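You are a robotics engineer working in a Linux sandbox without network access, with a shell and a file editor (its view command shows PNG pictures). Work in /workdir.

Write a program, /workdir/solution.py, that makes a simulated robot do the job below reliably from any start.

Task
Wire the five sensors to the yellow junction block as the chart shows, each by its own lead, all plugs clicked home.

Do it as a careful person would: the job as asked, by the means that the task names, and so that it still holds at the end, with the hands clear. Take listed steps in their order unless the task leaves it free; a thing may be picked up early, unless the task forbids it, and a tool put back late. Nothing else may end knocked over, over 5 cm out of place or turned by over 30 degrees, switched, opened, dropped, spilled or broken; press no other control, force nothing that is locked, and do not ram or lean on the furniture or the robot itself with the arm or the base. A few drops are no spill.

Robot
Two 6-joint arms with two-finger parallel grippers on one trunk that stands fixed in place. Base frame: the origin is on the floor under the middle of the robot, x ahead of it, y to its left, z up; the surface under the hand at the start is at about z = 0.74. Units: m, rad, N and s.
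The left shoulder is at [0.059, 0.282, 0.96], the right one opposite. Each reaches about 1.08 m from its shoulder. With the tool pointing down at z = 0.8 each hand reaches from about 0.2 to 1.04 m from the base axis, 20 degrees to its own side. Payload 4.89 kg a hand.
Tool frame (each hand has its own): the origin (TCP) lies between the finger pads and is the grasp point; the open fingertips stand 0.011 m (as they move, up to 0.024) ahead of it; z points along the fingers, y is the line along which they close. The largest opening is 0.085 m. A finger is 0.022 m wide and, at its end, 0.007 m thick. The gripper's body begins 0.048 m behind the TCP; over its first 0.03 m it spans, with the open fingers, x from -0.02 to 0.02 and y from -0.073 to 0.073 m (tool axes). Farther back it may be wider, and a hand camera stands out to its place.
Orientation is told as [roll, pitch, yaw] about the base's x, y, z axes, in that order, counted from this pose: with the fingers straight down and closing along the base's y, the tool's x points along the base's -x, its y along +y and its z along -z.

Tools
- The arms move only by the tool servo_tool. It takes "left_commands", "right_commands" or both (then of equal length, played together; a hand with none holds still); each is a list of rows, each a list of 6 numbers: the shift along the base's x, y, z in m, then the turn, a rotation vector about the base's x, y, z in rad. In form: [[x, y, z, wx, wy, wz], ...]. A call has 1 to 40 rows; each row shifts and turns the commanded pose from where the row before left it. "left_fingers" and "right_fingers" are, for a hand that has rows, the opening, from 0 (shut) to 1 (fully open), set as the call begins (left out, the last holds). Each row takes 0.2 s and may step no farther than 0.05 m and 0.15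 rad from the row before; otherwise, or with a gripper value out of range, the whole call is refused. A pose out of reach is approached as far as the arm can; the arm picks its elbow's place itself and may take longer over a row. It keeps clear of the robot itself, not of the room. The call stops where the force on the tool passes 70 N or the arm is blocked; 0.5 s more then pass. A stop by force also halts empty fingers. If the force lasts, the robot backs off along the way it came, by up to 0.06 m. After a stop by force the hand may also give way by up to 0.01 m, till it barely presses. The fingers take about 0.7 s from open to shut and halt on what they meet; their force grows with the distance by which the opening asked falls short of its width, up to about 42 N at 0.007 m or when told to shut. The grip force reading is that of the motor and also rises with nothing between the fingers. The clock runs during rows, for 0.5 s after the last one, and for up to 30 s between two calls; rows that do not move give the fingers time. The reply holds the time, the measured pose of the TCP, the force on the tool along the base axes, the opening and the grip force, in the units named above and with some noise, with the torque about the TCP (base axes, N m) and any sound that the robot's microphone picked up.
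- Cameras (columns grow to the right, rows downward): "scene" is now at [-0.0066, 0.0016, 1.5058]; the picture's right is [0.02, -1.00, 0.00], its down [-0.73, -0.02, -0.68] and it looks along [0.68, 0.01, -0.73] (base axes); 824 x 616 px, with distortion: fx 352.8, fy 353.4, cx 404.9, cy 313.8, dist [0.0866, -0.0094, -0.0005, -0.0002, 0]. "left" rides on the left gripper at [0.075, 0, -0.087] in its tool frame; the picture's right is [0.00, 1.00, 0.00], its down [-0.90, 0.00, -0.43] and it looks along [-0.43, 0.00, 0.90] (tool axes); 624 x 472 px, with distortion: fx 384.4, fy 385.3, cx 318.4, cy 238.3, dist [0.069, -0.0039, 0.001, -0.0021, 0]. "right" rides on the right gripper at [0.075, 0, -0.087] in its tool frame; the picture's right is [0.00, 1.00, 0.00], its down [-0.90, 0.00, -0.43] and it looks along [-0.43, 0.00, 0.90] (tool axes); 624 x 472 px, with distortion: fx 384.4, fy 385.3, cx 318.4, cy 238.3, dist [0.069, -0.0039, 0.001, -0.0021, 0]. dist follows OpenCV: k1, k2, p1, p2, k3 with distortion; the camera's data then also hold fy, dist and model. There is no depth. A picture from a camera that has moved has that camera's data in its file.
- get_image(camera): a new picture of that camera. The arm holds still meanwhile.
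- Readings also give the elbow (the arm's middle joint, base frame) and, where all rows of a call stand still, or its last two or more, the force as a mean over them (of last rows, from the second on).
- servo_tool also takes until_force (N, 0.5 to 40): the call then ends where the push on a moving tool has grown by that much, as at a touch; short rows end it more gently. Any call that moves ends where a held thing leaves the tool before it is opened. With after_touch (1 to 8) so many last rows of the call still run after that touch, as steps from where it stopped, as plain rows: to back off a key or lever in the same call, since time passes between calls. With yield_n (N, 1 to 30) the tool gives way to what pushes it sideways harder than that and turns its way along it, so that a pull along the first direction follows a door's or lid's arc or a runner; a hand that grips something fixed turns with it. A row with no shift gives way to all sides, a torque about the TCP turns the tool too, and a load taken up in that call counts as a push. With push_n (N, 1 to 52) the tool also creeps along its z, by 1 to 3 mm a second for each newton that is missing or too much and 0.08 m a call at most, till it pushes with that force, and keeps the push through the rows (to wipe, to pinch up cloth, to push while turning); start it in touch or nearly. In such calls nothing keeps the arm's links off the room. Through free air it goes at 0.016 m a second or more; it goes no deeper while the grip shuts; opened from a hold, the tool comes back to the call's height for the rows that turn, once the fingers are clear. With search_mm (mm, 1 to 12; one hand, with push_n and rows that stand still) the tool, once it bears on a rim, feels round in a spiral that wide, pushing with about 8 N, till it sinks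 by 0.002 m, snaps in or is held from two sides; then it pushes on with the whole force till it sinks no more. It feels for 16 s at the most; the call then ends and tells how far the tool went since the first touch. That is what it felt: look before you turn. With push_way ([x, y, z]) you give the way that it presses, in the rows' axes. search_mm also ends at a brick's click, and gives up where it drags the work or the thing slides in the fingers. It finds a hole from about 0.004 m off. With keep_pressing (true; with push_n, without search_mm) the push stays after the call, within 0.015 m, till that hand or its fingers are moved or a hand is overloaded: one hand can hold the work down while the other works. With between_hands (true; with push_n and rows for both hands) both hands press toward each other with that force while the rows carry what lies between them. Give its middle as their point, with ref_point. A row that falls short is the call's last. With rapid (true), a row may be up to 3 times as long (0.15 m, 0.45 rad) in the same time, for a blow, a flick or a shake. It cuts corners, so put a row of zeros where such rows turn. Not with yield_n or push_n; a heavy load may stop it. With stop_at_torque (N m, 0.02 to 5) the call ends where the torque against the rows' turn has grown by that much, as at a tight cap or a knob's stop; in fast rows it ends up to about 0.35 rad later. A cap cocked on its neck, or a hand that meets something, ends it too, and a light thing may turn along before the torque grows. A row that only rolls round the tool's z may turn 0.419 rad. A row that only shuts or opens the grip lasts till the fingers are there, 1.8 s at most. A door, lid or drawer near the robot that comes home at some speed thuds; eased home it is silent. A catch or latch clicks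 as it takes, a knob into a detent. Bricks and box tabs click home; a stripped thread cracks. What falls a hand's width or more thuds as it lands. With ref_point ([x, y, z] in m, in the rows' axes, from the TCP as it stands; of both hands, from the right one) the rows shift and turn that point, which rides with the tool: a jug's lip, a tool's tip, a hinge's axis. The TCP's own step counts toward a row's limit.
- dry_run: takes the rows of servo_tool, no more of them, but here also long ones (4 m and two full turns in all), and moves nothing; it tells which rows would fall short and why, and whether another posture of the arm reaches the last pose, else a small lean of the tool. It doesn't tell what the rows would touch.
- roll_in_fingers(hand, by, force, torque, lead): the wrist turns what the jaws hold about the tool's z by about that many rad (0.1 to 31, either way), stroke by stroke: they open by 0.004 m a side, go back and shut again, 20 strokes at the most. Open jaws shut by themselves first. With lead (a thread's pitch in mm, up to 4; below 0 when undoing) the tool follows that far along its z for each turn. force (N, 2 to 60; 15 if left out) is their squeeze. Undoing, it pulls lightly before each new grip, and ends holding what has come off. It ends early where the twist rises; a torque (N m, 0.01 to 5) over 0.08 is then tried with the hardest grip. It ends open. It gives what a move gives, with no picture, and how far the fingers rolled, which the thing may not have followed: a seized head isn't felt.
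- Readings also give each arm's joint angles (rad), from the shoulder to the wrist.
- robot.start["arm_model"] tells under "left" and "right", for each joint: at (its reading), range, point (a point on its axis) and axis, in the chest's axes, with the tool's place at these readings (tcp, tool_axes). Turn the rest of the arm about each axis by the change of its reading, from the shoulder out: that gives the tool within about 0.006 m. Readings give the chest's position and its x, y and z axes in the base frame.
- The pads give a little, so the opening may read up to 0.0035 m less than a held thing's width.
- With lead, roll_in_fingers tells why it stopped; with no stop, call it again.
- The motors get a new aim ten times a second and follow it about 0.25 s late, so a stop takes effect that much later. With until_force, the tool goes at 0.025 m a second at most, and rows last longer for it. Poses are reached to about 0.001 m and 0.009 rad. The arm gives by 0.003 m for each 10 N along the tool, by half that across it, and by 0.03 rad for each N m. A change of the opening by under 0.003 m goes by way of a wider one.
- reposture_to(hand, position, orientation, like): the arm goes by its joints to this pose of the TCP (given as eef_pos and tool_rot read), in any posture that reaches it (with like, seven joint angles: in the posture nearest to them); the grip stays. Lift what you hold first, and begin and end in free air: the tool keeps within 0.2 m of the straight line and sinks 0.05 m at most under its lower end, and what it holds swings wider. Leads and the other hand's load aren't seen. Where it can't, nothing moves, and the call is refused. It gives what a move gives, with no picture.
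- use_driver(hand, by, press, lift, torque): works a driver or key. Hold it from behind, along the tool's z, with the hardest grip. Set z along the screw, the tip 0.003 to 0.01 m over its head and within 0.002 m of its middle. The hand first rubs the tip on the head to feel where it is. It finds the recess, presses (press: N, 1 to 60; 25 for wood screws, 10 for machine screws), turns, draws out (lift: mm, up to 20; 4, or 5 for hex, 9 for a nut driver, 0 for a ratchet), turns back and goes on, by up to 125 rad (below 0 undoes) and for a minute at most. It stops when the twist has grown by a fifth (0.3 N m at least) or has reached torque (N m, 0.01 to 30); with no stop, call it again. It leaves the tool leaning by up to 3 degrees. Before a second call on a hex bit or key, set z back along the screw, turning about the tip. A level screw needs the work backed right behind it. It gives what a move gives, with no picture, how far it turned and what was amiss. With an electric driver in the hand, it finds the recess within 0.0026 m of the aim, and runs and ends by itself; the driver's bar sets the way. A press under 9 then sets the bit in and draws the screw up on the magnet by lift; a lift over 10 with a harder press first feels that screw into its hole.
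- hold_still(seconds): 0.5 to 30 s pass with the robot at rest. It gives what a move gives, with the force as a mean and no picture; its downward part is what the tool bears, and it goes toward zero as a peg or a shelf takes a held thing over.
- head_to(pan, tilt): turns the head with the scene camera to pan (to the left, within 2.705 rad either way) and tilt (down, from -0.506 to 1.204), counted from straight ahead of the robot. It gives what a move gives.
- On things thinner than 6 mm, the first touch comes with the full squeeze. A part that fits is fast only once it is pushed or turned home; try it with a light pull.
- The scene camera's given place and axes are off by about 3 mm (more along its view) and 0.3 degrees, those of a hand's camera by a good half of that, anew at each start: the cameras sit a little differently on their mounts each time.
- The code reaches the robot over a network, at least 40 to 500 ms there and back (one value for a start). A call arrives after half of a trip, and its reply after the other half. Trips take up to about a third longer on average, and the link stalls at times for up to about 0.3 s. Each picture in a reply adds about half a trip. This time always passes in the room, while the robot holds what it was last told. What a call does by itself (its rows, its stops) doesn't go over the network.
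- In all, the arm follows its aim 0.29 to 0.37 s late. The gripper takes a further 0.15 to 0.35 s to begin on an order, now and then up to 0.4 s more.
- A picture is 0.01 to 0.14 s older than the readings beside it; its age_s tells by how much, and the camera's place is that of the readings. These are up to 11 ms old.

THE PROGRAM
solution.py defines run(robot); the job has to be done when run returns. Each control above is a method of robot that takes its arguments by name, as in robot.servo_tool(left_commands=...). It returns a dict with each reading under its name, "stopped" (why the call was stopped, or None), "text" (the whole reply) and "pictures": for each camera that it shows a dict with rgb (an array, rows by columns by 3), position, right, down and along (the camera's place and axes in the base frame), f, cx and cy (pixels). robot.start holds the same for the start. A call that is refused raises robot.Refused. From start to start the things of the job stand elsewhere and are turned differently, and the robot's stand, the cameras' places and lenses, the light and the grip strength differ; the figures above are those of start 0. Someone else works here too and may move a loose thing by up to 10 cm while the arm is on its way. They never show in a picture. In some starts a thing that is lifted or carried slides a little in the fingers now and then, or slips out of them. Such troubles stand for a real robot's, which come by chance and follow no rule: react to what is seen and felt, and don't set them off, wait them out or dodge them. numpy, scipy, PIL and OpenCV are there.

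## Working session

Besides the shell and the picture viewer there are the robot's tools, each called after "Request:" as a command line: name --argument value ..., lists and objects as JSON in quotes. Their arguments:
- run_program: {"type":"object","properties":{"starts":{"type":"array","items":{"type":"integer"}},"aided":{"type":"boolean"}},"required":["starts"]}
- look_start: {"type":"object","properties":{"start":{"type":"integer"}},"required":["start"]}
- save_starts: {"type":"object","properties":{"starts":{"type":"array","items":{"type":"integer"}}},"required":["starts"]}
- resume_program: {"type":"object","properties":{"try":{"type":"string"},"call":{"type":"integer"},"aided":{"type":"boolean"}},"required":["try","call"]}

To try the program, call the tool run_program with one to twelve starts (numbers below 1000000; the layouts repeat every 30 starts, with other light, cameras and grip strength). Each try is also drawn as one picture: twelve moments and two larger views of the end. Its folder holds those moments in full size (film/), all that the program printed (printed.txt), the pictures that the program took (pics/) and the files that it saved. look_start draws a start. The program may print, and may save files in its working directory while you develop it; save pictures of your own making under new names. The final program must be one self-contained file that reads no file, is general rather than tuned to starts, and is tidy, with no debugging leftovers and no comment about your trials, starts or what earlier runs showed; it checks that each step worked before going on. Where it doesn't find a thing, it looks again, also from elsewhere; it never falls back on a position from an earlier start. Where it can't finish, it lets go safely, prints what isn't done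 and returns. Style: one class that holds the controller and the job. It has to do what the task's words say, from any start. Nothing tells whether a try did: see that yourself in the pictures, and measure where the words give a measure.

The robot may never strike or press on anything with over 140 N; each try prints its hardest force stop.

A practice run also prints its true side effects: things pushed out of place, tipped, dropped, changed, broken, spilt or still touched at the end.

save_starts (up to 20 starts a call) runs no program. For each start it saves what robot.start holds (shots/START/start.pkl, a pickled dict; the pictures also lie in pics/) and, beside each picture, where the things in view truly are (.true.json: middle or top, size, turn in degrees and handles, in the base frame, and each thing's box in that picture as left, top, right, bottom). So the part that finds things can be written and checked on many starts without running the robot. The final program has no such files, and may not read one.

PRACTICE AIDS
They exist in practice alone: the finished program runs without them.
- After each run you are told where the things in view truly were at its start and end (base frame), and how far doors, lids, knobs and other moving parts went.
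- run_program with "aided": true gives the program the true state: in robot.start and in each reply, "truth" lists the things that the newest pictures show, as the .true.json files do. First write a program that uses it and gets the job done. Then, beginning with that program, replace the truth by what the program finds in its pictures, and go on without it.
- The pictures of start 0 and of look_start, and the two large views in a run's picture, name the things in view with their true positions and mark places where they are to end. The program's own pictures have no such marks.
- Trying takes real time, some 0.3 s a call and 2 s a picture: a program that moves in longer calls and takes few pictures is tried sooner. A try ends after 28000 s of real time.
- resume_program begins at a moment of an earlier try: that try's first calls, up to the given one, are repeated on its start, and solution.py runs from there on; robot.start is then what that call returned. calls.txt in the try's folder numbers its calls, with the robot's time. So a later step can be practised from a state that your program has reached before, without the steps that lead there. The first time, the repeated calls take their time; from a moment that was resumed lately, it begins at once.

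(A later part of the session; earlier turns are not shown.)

```bash
cd /workdir; ls; ls dev src; wc -l src/*.py; cat dev/extra.py; cat dev/sum.sh
```

```text
__pycache__
build.sh
dev
old
pics
runs
shots
solution.py
src
start0
v
dev:
b1.py
b2.py
base.py
cam.py
col.py
exp1.py
exp2.py
extra.py
h1.py
h2.py
h3.py
h4.py
h5.py
hooks.py
k1.py
load.py
mont.py
o.py
over.py
s1.py
s2.py
s3.py
seats.py
stats.py
sum.sh
t1.py
t2.py
t3.py
t4.py
t5.py
t_survey.py

src:
00_head.py
10_pictures.py
15_rings.py
17_chart.py
20_plugs.py
30_arm.py
40_survey.py
50_find.py
60_grasp.py
65_hang.py
70_insert.py
80_job.py
  126 src/00_head.py
   78 src/10_pictures.py
   46 src/15_rings.py
   80 src/17_chart.py
  185 src/20_plugs.py
  267 src/30_arm.py
  126 src/40_survey.py
   57 src/50_find.py
  186 src/60_grasp.py
  144 src/65_hang.py
  116 src/70_insert.py
  101 src/80_job.py
 1512 total
_fetch = Wiring.fetch_lead
def fetch_lead(w, ranks):
    return _fetch(w, {c: dict(green=0, blue=0, red=0, orange=1, black=2)[c] for c in ranks})
Wiring.fetch_lead = fetch_lead
#!/bin/bash
# summary of the notable events in runs
for d in /workdir/runs/$1_start*; do echo "== $(basename $d) $(grep FETCH $d/log.txt | grep -oE 'colour=[a-z]+' | cut -c8-10 | tr '\n' ' ') $(cat $d/printed.txt 2>/dev/null | tail -1)"; grep -E "TROUBLE|  !|tight|Error|back [^N]|push False|missing" $d/log.txt | sed -E 's/ +/ /g' | cut -c1-${2:-130} | head -${3:-12}; done
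```

```bash
cd /workdir; cat src/00_head.py src/10_pictures.py src/15_rings.py src/17_chart.py
```

```text
"""Wire five sensors to the yellow junction block as the chart shows.

A plug lies flat and a socket faces up, so one hand grips a plug at a slant and tips it
upright in the air. It lifts the lead till the other plug hangs free, and the other hand
takes that one. Then one plug goes into the sensor and the other into the port.
"""
import itertools
from types import SimpleNamespace as Record

import cv2
import numpy as np
from scipy import ndimage
from scipy.optimize import least_squares, linear_sum_assignment
from scipy.spatial import cKDTree
from scipy.spatial.transform import Rotation

HANDS = ("left", "right")
UP = np.array([0.0, 0.0, 1.0])
HAND_DOWN = np.diag([-1.0, 1.0, -1.0])

# The hand, in its tool frame.
FULL_OPENING = 0.085
PAD_CORNER = np.array([-0.011, 0.0, 0.0235])
CAMERA_PLACE = np.array([0.075, 0.0, -0.0877])
CAMERA_AXES = np.array([[0.0, 1.0, 0.0], [-0.903, 0.0, -0.43], [-0.43, 0.0, 0.903]]).T

# A plug, along its axis from the seam between the coloured body and the metal collar.
PLUG_RADIUS, NOSE_RADIUS, SLEEVE_RADIUS, CABLE_RADIUS = 0.0075, 0.0045, 0.0042, 0.0022
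TIP, SHOULDER, BODY_END, SLEEVE_END = 0.0225, 0.012, -0.0225, -0.0345
CABLE_LENGTH = 0.39

# Handling: the opening round a plug, how far below one plug's seam the other one's hangs,
# and the grips on a plug that hangs or stands (tool frame), the usual one first.
PLUG_OPENING, HANG = 0.028, 0.3425
GRIPS = [Record(seam=np.array([-0.004, 0.0, 0.0153]) + 0.0125 * way, way=way)
         for way in (np.array([np.sin(slant), 0.0, np.cos(slant)]) for slant in np.radians([35, 46, 57]))]
USUAL_GRIP = GRIPS[0]

# The table's front edge and its sides, from the block's middle port.
TABLE_FRONT, TABLE_SIDE = -0.176, 0.75

# The block and the sensors.
SOCKETS, SOCKET_PITCH, BLOCK_HEIGHT, SENSOR_HEIGHT = 5, 0.056, 0.032, 0.062
HOLE_RADIUS, RING_RADIUS = 0.0048, 0.0094

# The chart: the length of a lead's bar, and the distance between its rows.
BAR_LENGTH, ROW_PITCH = 0.2008, 0.0416

HUES = {"red": 1.5, "orange": 23.5, "yellow": 54.5, "green": 133.0, "blue": 220.0}
LEADS = ("green", "orange", "black", "blue", "red")


class Trouble(Exception):
    """A step did not work out."""


def other_hand(hand):
    return HANDS[hand == "left"]


def side_of(hand):
    return 1 if hand == "left" else -1


def unit(v):
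    v = np.asarray(v, float)
    return v / np.maximum(np.linalg.norm(v, axis=-1, keepdims=True), 1e-12)


def dot(a, b):
    return np.sum(a * b, axis=-1)


def level(angle):
    """The horizontal unit vector at this angle from the base's x."""
    angle = np.asarray(angle, float)
    return np.stack([np.cos(angle), np.sin(angle), np.zeros_like(angle)], -1)


def bearing(v):
    return np.arctan2(v[..., 1], v[..., 0])


def wrapped(angle):
    return (angle + np.pi) % (2 * np.pi) - np.pi


def axes_from(z, x):
    """Axes (as columns) with this z, and with x as near to the given one as it can be."""
    z = unit(z)
    x = unit(x - z * dot(x, z)[..., None])
    z = np.broadcast_to(z, x.shape)
    return np.stack([x, np.cross(z, x), z], -1)


def turn_between(first, second):
    return Rotation.from_matrix(second @ first.T).as_rotvec()


def grid(*values):
    """All combinations of the values, as one flat array for each."""
    return [g.ravel() for g in np.meshgrid(*values, indexing="ij")]


def box(centre, half, axes=np.eye(3)):
    return Record(centre=np.asarray(centre, float), half=np.asarray(half, float), axes=axes)


def distance_to_box(points, solid):
    beyond = np.abs((points - solid.centre) @ solid.axes) - solid.half
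    return np.linalg.norm(np.maximum(beyond, 0), axis=-1) + np.minimum(beyond.max(-1), 0)


def hand_balls(opening):
    """Balls (x, y, z, radius) that cover the hand; the first twelve are the fingertips."""
    pad, back = opening / 2, 0.0125 * (opening / FULL_OPENING) ** 2.5
    tips = [(x, y * (pad + 0.0065), z - back, 0.0065) for x in (-0.005, 0.005) for y in (-1, 1) for z in (0.017, 0.006, -0.005)]
    links = [(0, pad + 0.018, -0.016 - back, 0.013), (0, pad * 0.8 + 0.035, -0.033 - back, 0.009),
             (0, pad * 0.5 + 0.047, -0.049 - back, 0.009), (0, pad * 0.2 + 0.057, -0.065 - back, 0.010),
             (0, 0.018, -0.068, 0.021), (0, 0.022, -0.088, 0.022)]
    links += [(x, pad * share + 0.006, z - back, 0.011) for x in (-0.009, 0.009) for share, z in ((1, -0.024), (0.7, -0.044))]
    body = [(0, 0, z, 0.041) for z in (-0.122, -0.16, -0.2, -0.242, -0.265)]
    body += [(-0.040, 0, -0.092, 0.021), (-0.040, 0, -0.108, 0.021), (0.081, 0, -0.097, 0.021), (0.052, 0, -0.114, 0.009)]
    return np.array(tips + [(x, side * y, z, r) for x, y, z, r in links for side in (-1, 1)] + body)


def project(view, points):
    """The pixels at which a view shows points of the base frame."""
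    local = (np.asarray(points, float) - view.place) @ view.axes
    depth = np.maximum(local[..., 2], 1e-3)
    x, y = np.clip(local[..., 0] / depth, -2, 2), np.clip(local[..., 1] / depth, -2, 2)
    k1, k2, p1, p2, k3 = view.dist
    r2 = np.minimum(x * x + y * y, 3.0)
    gain = 1 + r2 * (k1 + r2 * (k2 + r2 * k3))
    u = x * gain + 2 * p1 * x * y + p2 * (r2 + 2 * x * x)
    v = y * gain + p1 * (r2 + 2 * y * y) + 2 * p2 * x * y
    return np.stack([u, v], -1) * view.lens[[0, 1], [0, 1]] + view.lens[:2, 2]


def rays(view, pixels):
    pixels = np.asarray(pixels, float)
    flat = cv2.undistortPoints(pixels.reshape(-1, 1, 2), view.lens, view.dist).reshape(-1, 2)
    return unit(np.c_[flat, np.ones(len(flat))] @ view.axes.T).reshape(pixels.shape[:-1] + (3,))


def at_height(view, pixels, z):
    way = rays(view, pixels)
    return view.place + way * ((z - view.place[2]) / np.minimum(way[..., 2], -1e-3))[..., None]


def sample(view, layer, points):
    """What a layer of a view shows at points of the base frame; zero outside the picture."""
    pixels = project(view, points).astype(np.float32)
    flat = np.zeros((-(-pixels[..., 0].size // 1024) * 1024, 2), np.float32)
    flat[:pixels[..., 0].size] = pixels.reshape(-1, 2)
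    values = cv2.remap(layer, flat.reshape(-1, 1024, 2), None, cv2.INTER_LINEAR)
    return values.reshape((len(flat),) + layer.shape[2:])[:pixels[..., 0].size].reshape(pixels.shape[:-1] + layer.shape[2:])


def sheet(centre, down, right, half_down, half_right, step):
    """A regular array of points on a plane, to draw a view on."""
    rows, columns = (np.arange(-round(half / step), round(half / step) + 1) * step for half in (half_down, half_right))
    return centre + rows[:, None, None] * down + columns[None, :, None] * right


def balanced(rgb, white=None):
    """The picture scaled so that its grey surfaces are (1, 1, 1), and that scale."""
    image = cv2.GaussianBlur(rgb.astype(np.float32), (0, 0), 0.6)
    if white is None:
        some = image[::3, ::3].reshape(-1, 3)
        top = some.max(1)
        plain = top - some.min(1) < 0.27 * top
        white = np.median(some[plain & (top > 0.55 * np.percentile(top[plain], 90))], 0)
    return image / white, white


def colour_layer(view, colour):
    """For each pixel, from 0 to 1, how surely it has this colour."""
    if colour not in view.layers:
        hue, saturation, value = cv2.split(cv2.cvtColor(view.image, cv2.COLOR_RGB2HSV))
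        if colour == "black":
            around = cv2.morphologyEx(cv2.blur(value, (7, 7)), cv2.MORPH_CLOSE, np.ones((91, 91), np.uint8))
            light = np.clip(cv2.blur(around, (15, 15)), 0.6, 1.0)
            share = np.clip((0.62 - value / light) / 0.24, 0, 1) * np.clip((0.16 - saturation * value) / 0.06, 0, 1)
        else:
            width = 14 if colour in ("red", "orange", "yellow") else 36
            near = np.clip((width - np.abs((hue - HUES[colour] + 180) % 360 - 180)) / (0.4 * width), 0, 1)
            share = near * np.clip((saturation - 0.2) / 0.32, 0, 1) * np.clip((saturation * value - 0.05) / 0.06, 0, 1)
        view.layers[colour] = (share * view.clear).astype(np.float32)
    return view.layers[colour]


def blobs(mask, least):
    """The pixels (column, row) of each connected patch of a mask, largest first."""
    count, labels, stats, _ = cv2.connectedComponentsWithStats(mask.astype(np.uint8))
    order = sorted((k for k in range(1, count) if stats[k, 4] >= least), key=lambda k: -stats[k, 4])
    return [np.argwhere(labels == k)[:, ::-1].astype(float) for k in order]


def long_axis(points):
    middle = points.mean(0)
    return middle, np.linalg.eigh(np.cov((points - middle).T))[1][:, -1]


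def ring_scores(view, points, step):
    """How well each point of a sheet matches the middle of a socket's light ring."""
    count = round(0.0125 / step)
    radius = step * np.hypot(*np.mgrid[-count:count + 1, -count:count + 1])
    pattern = np.clip((RING_RADIUS - radius) / 0.0006 + 0.5, 0, 1) - 0.6 * np.clip((HOLE_RADIUS - radius) / 0.0006 + 0.5, 0, 1)
    drawn = np.minimum(sample(view, np.ascontiguousarray(view.image[..., 2]), points), 1.0)
    drawn = cv2.copyMakeBorder(drawn, count, count, count, count, cv2.BORDER_REPLICATE)
    scores = cv2.matchTemplate(drawn, pattern.astype(np.float32), cv2.TM_CCOEFF_NORMED)
    contrast = cv2.matchTemplate(drawn, (pattern - pattern.mean()).astype(np.float32), cv2.TM_CCORR) / pattern.var() / pattern.size
    return scores * np.clip(contrast / 0.15, 0, 1)


def find_row(views, centre, axes, reach):
    """The middle and the bearing of the row of sockets near a point, and how well it matches."""
    step = 0.001
    points = sheet(centre, axes[:, 0], axes[:, 1], reach, reach + 2.5 * SOCKET_PITCH, step)
    scores = np.mean([cv2.dilate(np.maximum(ring_scores(v, points, step), 0), np.ones((5, 5))) for v in views], 0)
    scores = cv2.GaussianBlur(scores, (0, 0), 1.5)
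    best = (0.0, centre, 0.0)
    for turn in np.radians(np.arange(-15, 15.1, 0.5)):
        pitch = SOCKET_PITCH / step * np.array([-np.sin(turn), np.cos(turn)])
        total = sum(np.roll(scores, np.round(k * pitch).astype(int), (0, 1)) for k in range(-2, 3)) / SOCKETS
        peak = np.unravel_index(np.argmax(total), total.shape)
        if total[peak] > best[0]:
            best = (total[peak], points[peak], bearing(axes[:, 0]) + turn)
    return best


def ring_pixel(view, near, reach=0.005):
    """The pixel of the middle of the ring that lies near a point, or None."""
    step = 0.0002
    points = sheet(near, level(0), level(np.pi / 2), reach + 0.013, reach + 0.013, step)
    inner = slice(round(0.013 / step), -round(0.013 / step))
    scores = ring_scores(view, points, step)[inner, inner]
    weights = np.maximum(scores - 0.97 * scores.max(), 0)
    rim = near + RING_RADIUS * level(np.arange(8) * np.pi / 4)
    if scores.max() < 0.6 or sample(view, view.clear, rim).min() < 0.5:
        return None
    return project(view, np.tensordot(weights, points[inner, inner]) / weights.sum())


def row_of_sockets(middle, turn):
    """The sockets of a row, from the robot's left to its right."""
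    return middle + np.outer(np.arange(2, -3, -1) * SOCKET_PITCH, level(turn + np.pi / 2))




def chart_bars(view):
    """The two ends (pixels) of the chart's bar of each bright colour, or None."""
    bright = [colour for colour in LEADS if colour != "black"]
    options = []
    for colour in bright:
        bars = []
        for pixels in blobs(colour_layer(view, colour) > 0.4, 40)[:8]:
            middle, way = long_axis(pixels)
            along, across = (pixels - middle) @ way, (pixels - middle) @ [-way[1], way[0]]
            if 6 < np.ptp(along) / (np.ptp(across) + 1) < 16:
                ends = middle + np.outer([along.min() - 0.5, along.max() + 0.5], way)
                bars.append(ends[np.argsort(-bearing(rays(view, ends)))])
        options.append(bars)
    best, least = None, 0.35
    for bars in itertools.product(*options):
        bars = np.array(bars)
        spans = bars[:, 1] - bars[:, 0]
        length = np.linalg.norm(spans.mean(0))
        unlike = np.abs(spans - spans.mean(0)).max() / length + max(np.ptp(bars.mean(1), axis=0).max() / length - 1.3, 0)
        if unlike < least:
            best, least = dict(zip(bright, bars)), unlike
    return best


def chart_pose(view):
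    """The chart's middle bar, its down and right, and the colours of its rows; or None."""
    bars = chart_bars(view)
    if bars is None:
        return None
    order = sorted(bars, key=lambda colour: -rays(view, bars[colour].mean(0))[2])
    pixels = np.array([bars[colour] for colour in order])
    ways = rays(view, pixels).mean(0)
    guess = view.place + unit(ways.sum(0)) * BAR_LENGTH / np.linalg.norm(ways[1] - ways[0])

    def frame(values):
        yaw, lean = values[3:]
        return values[:3], -np.cos(lean) * UP - np.sin(lean) * level(yaw), level(yaw - np.pi / 2)

    def along_bars(values, rows, shares):
        middle, down, right = frame(values)
        return middle + (np.array(rows)[:, None, None] - 2) * ROW_PITCH * down + np.array(shares)[:, None] * BAR_LENGTH * right

    for black in range(5):
        rows = [row for row in range(5) if row != black]
        fit = least_squares(lambda values: (project(view, along_bars(values, rows, [-0.5, 0.5])) - pixels).ravel(), np.r_[guess, 0, 0.5])
        dark = sample(view, colour_layer(view, "black"), along_bars(fit.x, [black], np.linspace(-0.45, 0.45, 30))).mean()
        if np.abs(fit.fun).max() < 3 and dark > 0.6:
            middle, down, right = frame(fit.x)
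            return Record(middle=middle, down=down, right=right, colours=order[:black] + ["black"] + order[black:])
    return None


def ink_on(view, points):
    """How dark the print is at each point of a sheet, from 0 to 1; None if a part is hidden."""
    if sample(view, view.clear, points).min() < 0.5:
        return None
    grey = sample(view, np.ascontiguousarray(view.image[..., 1]), points)
    paper, dark = np.percentile(grey, [85, 1.5])
    return np.clip((paper - grey) / max(paper - dark, 1e-3), 0, 1).astype(np.float32)


def cut_out(ink):
    """The letters in a cell of the chart, without the margin and the ruled lines."""
    marks = cv2.morphologyEx((ink > 0.55).astype(np.uint8), cv2.MORPH_OPEN, np.ones((4, 2)))
    return ink[ndimage.find_objects(marks)[0]] if marks.any() else ink


def likeness(letters, label, sizes):
    """How well cut-out letters, drawn at the best of these sizes, match somewhere on a label."""
    patterns = (np.pad(cv2.resize(letters, size, interpolation=cv2.INTER_AREA), 2) for size in sizes)
    return max(cv2.matchTemplate(label, cv2.GaussianBlur(pattern, (0, 0), 1.2), cv2.TM_CCOEFF_NORMED).max() for pattern in patterns)


def pairing(scores):
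    """The column that goes with each row of a table of scores, or None if that is in doubt."""
    totals = sorted((scores[range(len(scores)), order].sum(), order) for order in itertools.permutations(range(len(scores))))
    log("pairing", totals[-1], totals[-1][0] - totals[-2][0])
    return totals[-1][1] if totals[-1][0] - totals[-2][0] > 0.1 else None
```

```bash
cd /workdir; cat src/20_plugs.py src/30_arm.py
```

```text
def plug_cover(view, ways, seam, way, swell=0.0):
    """For rays of a view, how much of each meets a plug's coloured part, its metal, and what lies behind it.

    The outline is drawn wider by swell pixels, since blur moves the edge of a colour.
    """
    side = np.cross(way, ways)
    sine = np.maximum(np.linalg.norm(side, axis=-1), 0.05)
    cosine, offset = dot(ways, way), view.place - seam
    across = np.abs(dot(side, offset)) / sine
    along = (dot(offset, way) - cosine * dot(ways, offset)) / sine ** 2
    pixel = np.linalg.norm(offset) / view.lens[0, 0]

    def edge(margin):
        return 0.5 + 0.5 * np.tanh((margin + swell * pixel) / max(1.2 * pixel, 0.0006))

    def chord(radius):
        return np.sqrt(np.maximum(radius ** 2 - across ** 2, 1e-10)) / sine

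    def cylinder(radius, first, last):
        spread = chord(radius) * np.abs(cosine)
        return edge(radius - across) * edge((along + spread - first) * sine) * edge((last - along + spread) * sine)

    thick = cylinder(PLUG_RADIUS, BODY_END, SHOULDER)
    body = thick * edge((chord(PLUG_RADIUS) * cosine - along) * sine)
    sleeve = np.maximum(cylinder(SLEEVE_RADIUS, BODY_END - 0.005, 0), cylinder(0.75 * SLEEVE_RADIUS, SLEEVE_END, 0))
    coloured = body + (1 - thick) * sleeve
    metal = thick - body + (1 - thick) * cylinder(NOSE_RADIUS, 0, TIP)
    return coloured, metal, (1 - coloured) * edge(SLEEVE_END - along)


def plug_pixels(view, seam, way, margin):
    """The pixels on and near a plug that nothing of the robot hides, and their share of all."""
    ends = project(view, [seam + SLEEVE_END * way, seam + TIP * way]).round().astype(int)
    scale = view.lens[0, 0] / dot(seam - view.place, view.axes[:, 2])
    width = int(np.clip(2 * (PLUG_RADIUS + margin) * scale, 1, 200))
    mask = cv2.line(np.zeros(view.clear.shape, np.uint8), tuple(ends[0].tolist()), tuple(ends[1].tolist()), 1, width)
    rows, columns = np.nonzero(mask * view.clear)
    return rows, columns, len(rows) / (width * np.linalg.norm(ends[1] - ends[0]) + np.pi * width ** 2 / 4)


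def plug_misfit(view, colour, seam, way):
    """A function that compares a view with a plug near this pose; None if the view does not show that place."""
    rows, columns, share = plug_pixels(view, seam, way, 0.005)
    if len(rows) < 100 or share < 0.8:
        return None
    ways, shown = rays(view, np.c_[columns, rows]), colour_layer(view, colour)[rows, columns]
    coloured = plug_cover(view, ways, seam, way)[0]
    if colour == "black" and np.percentile(view.image[rows, columns].max(-1)[coloured < 0.5], 70) < 0.6:
        return None

    def misfit(seam, way, swell):
        cover, metal, behind = plug_cover(view, ways, seam, way, swell)
        if colour == "black":
            cover, behind = cover + 0.15 * metal, behind + 0.5 * metal
        return (cover - shown) * (1 - 0.9 * np.minimum(behind, 1)) / np.sqrt(max(coloured.sum(), 1))

    return misfit


def fit_plug(views, plug):
    """Refine a plug's pose: on its level from one view, freely from several. Its doubt is the share that does not fit."""
    misfits = [plug_misfit(view, plug.colour, plug.seam, plug.way) for view in views]
    if None in misfits:
        return None
    frame = axes_from(plug.way, UP if len(views) == 1 else views[0].axes[:, 0])

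    def pose(values):
        swell, sideways, onward, turn, rise, tip = np.r_[values, 0, 0][:6]
        way = unit(frame @ [40 * tip, 40 * turn, 1])
        return middle_of(plug) + frame @ [rise, sideways, onward] - BODY_END / 2 * way, way, 2000 * swell - 0.6

    def errors(values):
        return np.concatenate([misfit(*pose(values)) for misfit in misfits] + [150 * values[:1]])

    values = least_squares(errors, np.zeros(4 if len(views) == 1 else 6), x_scale=1e-3, loss="soft_l1", f_scale=0.03, max_nfev=15).x
    seam, way, swell = pose(values)
    return Record(colour=plug.colour, seam=seam, way=way, swell=swell, doubt=max(np.sum(misfit(seam, way, swell) ** 2) for misfit in misfits))


def plug_score(view, colour, middles, ways):
    """How well a view fits plugs that have the middles of their bodies at these points."""
    marks = [(s, t, 1 / 9) for s in (-0.0085, 0, 0.0085) for t in (-0.0045, 0, 0.0045)]
    marks += [(-0.0185, 0, 0.25), (-0.0265, 0, 0.2), (0.0165, 0, -0.2), (0.0205, 0, -0.1), (0.04, 0, -0.1)]
    marks += [(s, k * t, -0.09) for s, t in ((-0.0075, 0.011), (0.0075, 0.011), (-0.0225, 0.0085), (0.028, 0.0085)) for k in (-1, 1)]
    along, across, weights = np.array(marks).T
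    sides = unit(np.cross(ways, middles - view.place))
    points = middles[..., None, :] + along[:, None] * ways[..., None, :] + across[:, None] * sides[..., None, :]
    return sample(view, colour_layer(view, colour), points) @ weights


def lying_plugs(view, colour, near, reach, free):
    """The plugs of a colour that lie flat within reach of a point, the surest first."""
    points = sheet(near, level(0), level(np.pi / 2), reach, reach, 0.001)
    drawn = sample(view, colour_layer(view, colour), points)
    drawn[(points - view.place) @ view.axes[:, 2] < 0.05] = 0
    thick, wide = (cv2.blur(drawn, (size, size))[::2, ::2] for size in (11, 35))
    spots = points[::2, ::2][(thick > 0.62) & (wide < 0.72)]
    spots = spots[free(spots)][:4000]
    if not len(spots):
        return []
    ways = level(np.radians(np.arange(0, 360, 6)))
    scores = plug_score(view, colour, spots[:, None], ways)
    plugs = []
    for _ in range(8):
        spot, turn = np.unravel_index(np.argmax(scores), scores.shape)
        if scores[spot, turn] < 0.6:
            break
        scores[np.linalg.norm(spots - spots[spot], axis=1) < 0.014] = 0
        plugs += [fit_plug([view], Record(colour=colour, seam=spots[spot] - BODY_END / 2 * way, way=way)) for way in (ways[turn], -ways[turn])]
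    return distinct(plug for plug in plugs if plug and free(middle_of(plug)))


def hanging_plug(views, colour, near):
    """The plug of a colour that hangs near a point, straight or aslant; or None."""
    steps = np.arange(-0.08, 0.081, 0.003)
    middles = near + np.stack(grid(steps, steps, steps), -1)
    for view in views:
        scale = view.lens[0, 0] / np.linalg.norm(near - view.place)
        thick, wide = (cv2.blur(colour_layer(view, colour), (int(size * scale),) * 2) for size in (0.011, 0.035))
        middles = middles[sample(view, ((thick > 0.7) & (wide < 0.72)).astype(np.float32), middles) > 0.5]
        if not len(middles):
            return None
    middles = middles[::len(middles) // 1500 + 1]
    tilt, toward = grid(np.arange(0.05, 1.4, 0.2), np.arange(0, 6.2, 0.3))
    ways = np.sin(tilt)[:, None] * level(toward) - np.cos(tilt)[:, None] * UP
    scores = np.mean([plug_score(view, colour, middles[:, None], ways) for view in views], 0)
    spot, turn = np.unravel_index(np.argmax(scores), scores.shape)
    plug = Record(colour=colour, seam=middles[spot] - BODY_END / 2 * ways[turn], way=ways[turn])
    for _ in range(2):
        plug = plug and fit_plug(views, plug)
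    return plug


def middle_of(plug):
    return plug.seam + BODY_END / 2 * plug.way


def distinct(plugs):
    """The plugs by their doubt, each only once."""
    kept = []
    for plug in sorted(plugs, key=lambda plug: plug.doubt):
        if all(np.linalg.norm(middle_of(plug) - middle_of(other)) > 0.013 for other in kept):
            kept.append(plug)
    return kept


def lead_points(view, colour, z):
    """Where the thin things of a colour lie, if they lie at this height."""
    mask = (colour_layer(view, colour) > 0.35).astype(np.uint8)
    size = int(0.024 * view.lens[0, 0] / (view.place[2] - z)) | 1
    broad = cv2.morphologyEx(np.maximum(mask, view.clear < 0.5), cv2.MORPH_OPEN, np.ones((size, size), np.uint8))
    pieces = blobs(mask * (1 - cv2.dilate(broad, np.ones((7, 7), np.uint8))), 25)
    return at_height(view, np.concatenate(pieces), z) if pieces else np.zeros((0, 3))


def crossing(points, others):
    return min(len(points), len(others)) > 150 and cKDTree(points).query(others)[0].min() < 0.004


def lies_free(view, plugs):
    """Whether a view shows both plugs of a lead, and nothing lying across the cable between them."""
    if len(plugs) < 2:
        return False
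    mask = (colour_layer(view, plugs[0].colour) > 0.35) | (view.clear < 0.5)
    mask[[0, -1]] = mask[:, [0, -1]] = True
    labels = cv2.connectedComponents(mask.astype(np.uint8))[1].astype(np.float32)
    ends = sample(view, labels, np.array([middle_of(plug) for plug in plugs]))
    return abs(ends[0] - ends[1]) < 0.01
def standing_height(views, colour, socket):
    """How high over a socket the seam of the plug in it stands; None if the socket is empty."""
    heights, edges, shares = np.arange(0.007, 0.0231, 0.0002), 0, []
    for view in views:
        face = socket + PLUG_RADIUS * level(bearing(view.place - socket) + np.linspace(-0.8, 0.8, 15))
        upper, lower = (sample(view, view.image, face + (heights[:, None, None] + offset) * UP) for offset in (0.001, -0.001))
        steps = (upper - lower) / (0.3 + (upper + lower).mean(-1, keepdims=True))
        clear = sample(view, view.clear, face + SHOULDER * UP).min()
        edges = edges + clear * np.linalg.norm(np.median(steps, 1), axis=-1)
        shares.append(sample(view, colour_layer(view, colour), face + np.arange(0.024, 0.036, 0.001)[:, None, None] * UP).mean())
    if max(shares) < 0.3 or any(ring_pixel(view, socket, 0.002) is not None for view in views):
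        return None
    return heights[np.argmax(edges)]


class Wiring:
    """The controller of the two arms, and the job."""

    def __init__(self, robot):
        self.robot = robot
        self.reading = robot.start
        self.arms = {hand: self.arm_geometry(hand) for hand in HANDS}
        self.aim = {hand: self.pose(hand) for hand in HANDS}
        self.opening = {hand: FULL_OPENING for hand in HANDS}
        self.mount = {hand: np.zeros(6) for hand in HANDS}
        self.table = 0.74
        self.centre = np.array([0.66, 0.0, self.table])
        self.axes = np.eye(3)
        self.solids = []
        self.chart = []
        self.sockets = {}
        self.plugged = {}
        self.proud = {}
        self.held = {}
        self.cables = []
        self.misses = []
        self.spots = []
        self.setbacks = 0

    # ---------------------------------------------------------------- the arms' geometry

    def arm_geometry(self, hand):
        model = self.reading["arm_model"][hand]
        point, axis = np.array(model["point"]), np.array(model["axis"])
        tcp, pointing, side = np.array(model["tcp"]), np.array(model["tool_axes"])[2], axis[1]
        wrist = tcp + pointing * dot(point[5] - tcp, pointing)

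        def in_plane(v):
            return np.linalg.norm(v - side * dot(v, side))

        return Record(base=point[0] + self.reading["chest position"], offset=dot(wrist - point[0], side),
                      upper=in_plane(point[3] - point[1]), fore=in_plane(point[4] - point[3]),
                      link=in_plane(wrist - point[4]), tool=np.linalg.norm(tcp - wrist), range=np.array(model["range"]))

    def posture(self, hand, place, axes):
        """The arm's angles and links at tool poses, and how far (m) each pose is within reach."""
        arm, z = self.arms[hand], axes[..., 2]
        wrist = place - arm.tool * z
        span = wrist - arm.base
        heading = bearing(span) - np.arcsin(np.clip(arm.offset / np.hypot(span[..., 0], span[..., 1]), -1, 1))
        out, side = level(heading), level(heading + np.pi / 2)
        link = unit(np.cross(z, side))
        hinge = wrist - arm.link * link
        ahead, high = dot(hinge - arm.base, out), (hinge - arm.base)[..., 2]
        stretch = np.hypot(ahead, high)
        bend = np.arccos(np.clip((stretch ** 2 - arm.upper ** 2 - arm.fore ** 2) / (2 * arm.upper * arm.fore), -1, 1))
        lean = np.arctan2(ahead, high) - np.arctan2(arm.fore * np.sin(bend), arm.upper + arm.fore * np.cos(bend))
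        elbow = arm.base + arm.upper * (np.sin(lean)[..., None] * out + np.cos(lean)[..., None] * UP)
        rise, swing = np.arctan2(link[..., 2], dot(link, out)), np.arcsin(np.clip(dot(z, side), -1, 1))
        twist = np.arctan2(-dot(axes[..., 0], np.cross(z, link)), -dot(axes[..., 0], link))
        spare = np.minimum.reduce([arm.range[6, 1] - np.abs(twist) - 0.06, arm.range[3, 1] - bend - 0.2, 1.35 - np.abs(swing),
                                   lean - arm.range[1, 0] - 0.6, 1.9 - np.abs(rise), 1.7 - np.abs(heading)])
        inward = arm.offset * side
        balls = [((wrist + hinge) / 2, 0.042), (hinge + 0.2 * inward, 0.048), (hinge - 0.5 * inward, 0.045)]
        balls += [(hinge - inward + share * (elbow - hinge), 0.048) for share in (0, 0.15, 0.3, 0.5, 0.75)]
        return Record(angles=np.stack([heading, rise, swing, twist], -1),
                      reach=np.minimum(arm.upper + arm.fore - stretch, 0.15 * spare),
                      centres=np.stack([c for c, _ in balls], -2), radii=np.array([r for _, r in balls]))

    @staticmethod
    def axes_at(angles):
        heading, rise, swing, twist = (angles[..., k, None] for k in range(4))
        side = level(heading[..., 0] + np.pi / 2)
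        link = np.cos(rise) * level(heading[..., 0]) + np.sin(rise) * UP
        z = np.cos(swing) * np.cross(side, link) + np.sin(swing) * side
        return axes_from(z, -np.cos(twist) * link - np.sin(twist) * np.cross(z, link))

    def body(self, hand, place, axes, opening):
        """Balls that cover hand and forearm at tool poses: centres, radii, and the reach to spare."""
        balls, arm = hand_balls(opening), self.posture(hand, place, axes)
        centres = place[..., None, :] + np.einsum("...ij,kj->...ki", axes, balls[:, :3])
        return np.concatenate([centres, arm.centres], -2), np.r_[balls[:, 3], arm.radii], arm.reach

    def room(self, hand, place, axes, opening=None, without=None, beside=None):
        """For tool poses, beside those of the other hand: the reach to spare and the gap to the nearest thing."""
        centres, radii, reach = self.body(hand, place, axes, self.opening[hand] if opening is None else opening)
        gaps = centres[..., 2] - self.table
        gaps[..., :12] += 0.02
        gaps = np.minimum(gaps, TABLE_SIDE + 0.05 - np.abs(centres[..., 1] - self.centre[1]))
        trunk = box([0, 0, 0.6], [0.15, 0.5, 0.36])
        for solid in [trunk] + self.solids + self.chart + self.cables + [self.standing_plug(key) for key in self.plugged if key != without]:
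            gaps = np.minimum(gaps, distance_to_box(centres, solid))
        other = other_hand(hand)
        others, other_radii, _ = self.body(other, *(beside or self.aim[other]), self.opening[other])
        for k in range(10, len(other_radii)):
            gaps = np.minimum(gaps, np.linalg.norm(centres - others[..., k, None, :], axis=-1) - other_radii[k] - 0.02)
        return reach, (gaps - radii).min(-1)

    def standing_plug(self, key):
        top = SHOULDER - SLEEVE_END
        return box(self.sockets[key] + UP * top / 2, [0.006, 0.006, top / 2], self.axes)

    # ---------------------------------------------------------------- moving

    def pose(self, hand):
        turn = Rotation.from_euler("xyz", self.reading[hand + "_tool_rot"]).as_matrix()
        return np.array(self.reading[hand + "_eef_pos"], float), turn @ HAND_DOWN

    def force(self, hand):
        return np.array(self.reading[hand + "_wrist_force"], float)

    def heard(self, sound):
        return any(line.startswith("heard") and sound in line for line in self.reading["text"].splitlines())

    def send(self, moves, **options):
        """Play rows, given for one hand or for both; tell whether they ran to their end."""
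        for first in range(0, max(map(len, moves.values())), 40):
            parts = {hand: np.array(rows[first:first + 40], float) for hand, rows in moves.items()}
            for hand, rows in parts.items():
                options.update({hand + "_commands": rows.tolist(), hand + "_fingers": self.opening[hand] / FULL_OPENING})
            try:
                self.reading = self.robot.servo_tool(**options)
            except self.robot.Refused as refusal:
                raise Trouble(f"a move was refused ({refusal})") from None
            cut_short = self.reading["stopped"] or "short by" in self.reading["text"] or "push_n" in options
            for hand, rows in parts.items():
                place, axes = self.aim[hand]
                for row in rows:
                    place, axes = place + row[:3], Rotation.from_rotvec(row[3:]).as_matrix() @ axes
                self.aim[hand] = self.pose(hand) if cut_short else (place, axes)
            if self.reading["stopped"]:
                return False
        return True

    def follow(self, hand, poses, step=0.03, rest=0, **options):
        """Go through poses on straight lines, then rest for some rows."""
        rows, (place, axes) = [], self.aim[hand]
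        for next_place, next_axes in poses:
            shift, turn = next_place - place, turn_between(axes, next_axes)
            count = max(1, int(np.ceil(max(np.linalg.norm(shift) / step, np.linalg.norm(turn) / 0.14) - 1e-6)))
            rows += [np.r_[shift, turn] / count] * count
            place, axes = next_place, next_axes
        return self.send({hand: rows + [np.zeros(6)] * rest}, **options)

    def shift(self, hand, by, **options):
        place, axes = self.aim[hand]
        return self.follow(hand, [(place + by, axes)], **options)

    def set_fingers(self, hand, opening, rows=5):
        self.opening[hand] = opening
        self.send({hand: [np.zeros(6)] * rows})

    def path(self, hand, start, goal, lift=0.0, step=0.03):
        """Poses from start to goal, on a line or an arch, with the wrist turning within its range."""
        first, last = (self.posture(hand, *pose).angles for pose in (start, goal))
        top = max(start[0][2], goal[0][2]) + lift
        corners = [start[0], goal[0]]
        if lift:
            corners[1:1] = [np.r_[start[0][:2], top], np.r_[goal[0][:2], top]]
        poses = []
        for k, (here, there) in enumerate(zip(corners, corners[1:])):
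            turning = not lift or k == 1
            turn = np.linalg.norm(turn_between(start[1], goal[1])) + 0.3 * np.abs(last - first).max() if turning else 0
            count = int(max(np.linalg.norm(there - here) / step, turn / 0.14)) + 1
            for share in np.arange(1, count + 1) / count:
                axes = self.axes_at(first + share * (last - first)) if turning else (start, None, goal)[k][1]
                poses.append((here + share * (there - here), axes))
        return poses

    def safe_path(self, hand, start, goal, step=0.03, without=None):
        """The lowest path that stays in reach and clear of things."""
        best, best_merit = None, 0.0
        ends = self.room(hand, *(np.array(part) for part in zip(start, goal)), without=without)
        middle = np.r_[(start[0][:2] + goal[0][:2]) / 2 - 0.12 * unit(goal[0] - self.arms[hand].base)[:2],
                       max(start[0][2], goal[0][2], self.table + 0.24)]
        angles = (self.posture(hand, *start).angles + self.posture(hand, *goal).angles) / 2
        detour = (middle, self.axes_at(angles))
        options = [self.path(hand, start, goal, lift, step) for lift in (0.0, 0.01, 0.05, 0.1, 0.16)]
        options.append(self.path(hand, start, detour, 0.01, step) + self.path(hand, detour, goal, 0.01, step))
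        for poses in options:
            places, axes = (np.array(part) for part in zip(*poses))
            reach, gap = self.room(hand, places, axes, without=without)
            from_ends = [np.linalg.norm(places - end[0], axis=1) for end in (start, goal)]
            wanted = np.minimum.reduce([np.full(len(poses), 0.05)] + [0.8 * e + 0.3 * d for e, d in zip(ends[1], from_ends)])
            merit = min((gap - wanted).min() + 0.05, 0.05 + 5 * (reach.min() - min(0.004, ends[0].min() - 0.001)))
            if merit >= 0.05:
                return poses
            if merit > best_merit and gap.min() > min(0.004, ends[1].min() - 0.001) and reach.min() > -0.003:
                best, best_merit = poses, merit
        return best

    def travel(self, hand, place, axes, step=0.035, rest=1):
        poses = self.safe_path(hand, self.aim[hand], (place, axes), step)
        if poses is None:
            raise Trouble(f"no clear way for the {hand} hand")
        if not self.follow(hand, poses, step=step, rest=rest):
            raise Trouble(f"the {hand} hand was stopped: {self.reading['stopped']}")

    def parking_pose(self, hand):
        return np.array([0.42, 0.5 * side_of(hand), self.table + 0.36]), HAND_DOWN

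    def park(self, hand):
        if np.linalg.norm(self.aim[hand][0] - self.parking_pose(hand)[0]) > 0.02:
            self.travel(hand, *self.parking_pose(hand), step=0.045, rest=0)

    def make_way_for(self, hand):
        self.park(other_hand(hand))

    # ---------------------------------------------------------------- looking

    def view_of(self, camera, picture):
        lens = np.array([[picture["f"], 0, picture["cx"]], [0, picture.get("fy", picture["f"]), picture["cy"]], [0, 0, 1.0]])
        axes = Rotation.from_matrix(np.c_[picture["right"], picture["down"], picture["along"]]).as_matrix()
        view = Record(camera=camera, lens=lens, dist=np.array(picture.get("dist", np.zeros(5)), float), layers={},
                      given=(np.array(picture["position"], float), axes), rgb=picture["rgb"])
        view.image, view.white = balanced(picture["rgb"])
        self.place_view(view, self.mount.get(camera, np.zeros(6)))
        hidden = np.zeros(view.image.shape[:2], np.uint8)
        for hand in HANDS:
            centres, radii, _ = self.body(hand, *self.pose(hand), self.reading[hand + "_width"])
            depths = (centres - view.place) @ view.axes[:, 2]
            sizes = picture["f"] * (radii + 0.003) / np.maximum(depths, 1e-3)
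            for pixel, size, depth in zip(project(view, centres), sizes, depths):
                if depth > 0.055:
                    cv2.circle(hidden, (int(pixel[0]), int(pixel[1])), int(size) + 2, 1, -1)
        view.clear = (1 - hidden).astype(np.float32)
        return view

    @staticmethod
    def place_view(view, mount):
        """Set a view's pose from the given one and the way its camera sits on the mount."""
        place, axes = view.given
        view.place, view.axes = place + axes @ mount[:3], axes @ Rotation.from_rotvec(mount[3:]).as_matrix()

    def picture(self, camera):
        return self.view_of(camera, self.robot.get_image(camera=camera)["pictures"][camera])

    def viewpoint(self, hand, target, distance, along=-UP, downward=None, raised=0.12, within=0.8):
        """The best pose to see a target from about this way, with the picture's down toward a bearing."""
        tilt, toward, roll = grid(np.radians(np.arange(0, 81, 8)), np.radians(np.arange(0, 360, 20)), np.radians(np.arange(0, 360, 15)))
        ways = np.sin(tilt)[:, None] * level(toward) - np.cos(tilt)[:, None] * UP
        off = np.arccos(np.clip(ways @ unit(along), -1, 1))
        ways, roll, off = (a[off < within] for a in (ways, roll, off))
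        down = axes_from(ways, level(roll))[..., 0]
        sight = ways * np.cos(raised) + down * np.sin(raised)
        axes = axes_from(sight, np.cross(down, ways)) @ CAMERA_AXES.T
        places = target - distance * ways - axes @ CAMERA_PLACE
        cost = off + (0.5 * np.abs(wrapped(roll - downward)) if downward is not None else 0)
        cost = cost + 0.1 * np.abs(self.posture(hand, places, axes).angles - self.posture(hand, *self.aim[hand]).angles).sum(-1)
        order = np.argsort(cost)[:1500]
        reach, gap = self.room(hand, places[order], axes[order])
        lowest = (places[order] + axes[order] @ PAD_CORNER)[:, 2] - self.table
        good = order[(reach > 0.015) & (gap > 0.04) & (lowest > 0.03)]
        return (cost[good[0]], places[good[0]], axes[good[0]]) if len(good) else None

    def look_at(self, target, distance, hand=None, **wishes):
        """Take a picture of a spot with the given hand, or else with the one on its side."""
        if hand is None:
            hand = HANDS[int(target[1] < 0)]
        self.make_way_for(hand)
        self.opening[hand] = FULL_OPENING
        for farther in (0.0, 0.06, 0.12):
            found = self.viewpoint(hand, target, distance + farther, **wishes)
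            if found:
                self.travel(hand, *found[1:], step=0.045, rest=2)
                return self.picture(hand)
        raise Trouble("a spot is out of sight")

    def local(self, ahead, left, up=0.0):
        """A point given from the foot of the block's middle port, along the block's axes."""
        return self.centre + self.axes @ [ahead, left, up]
```

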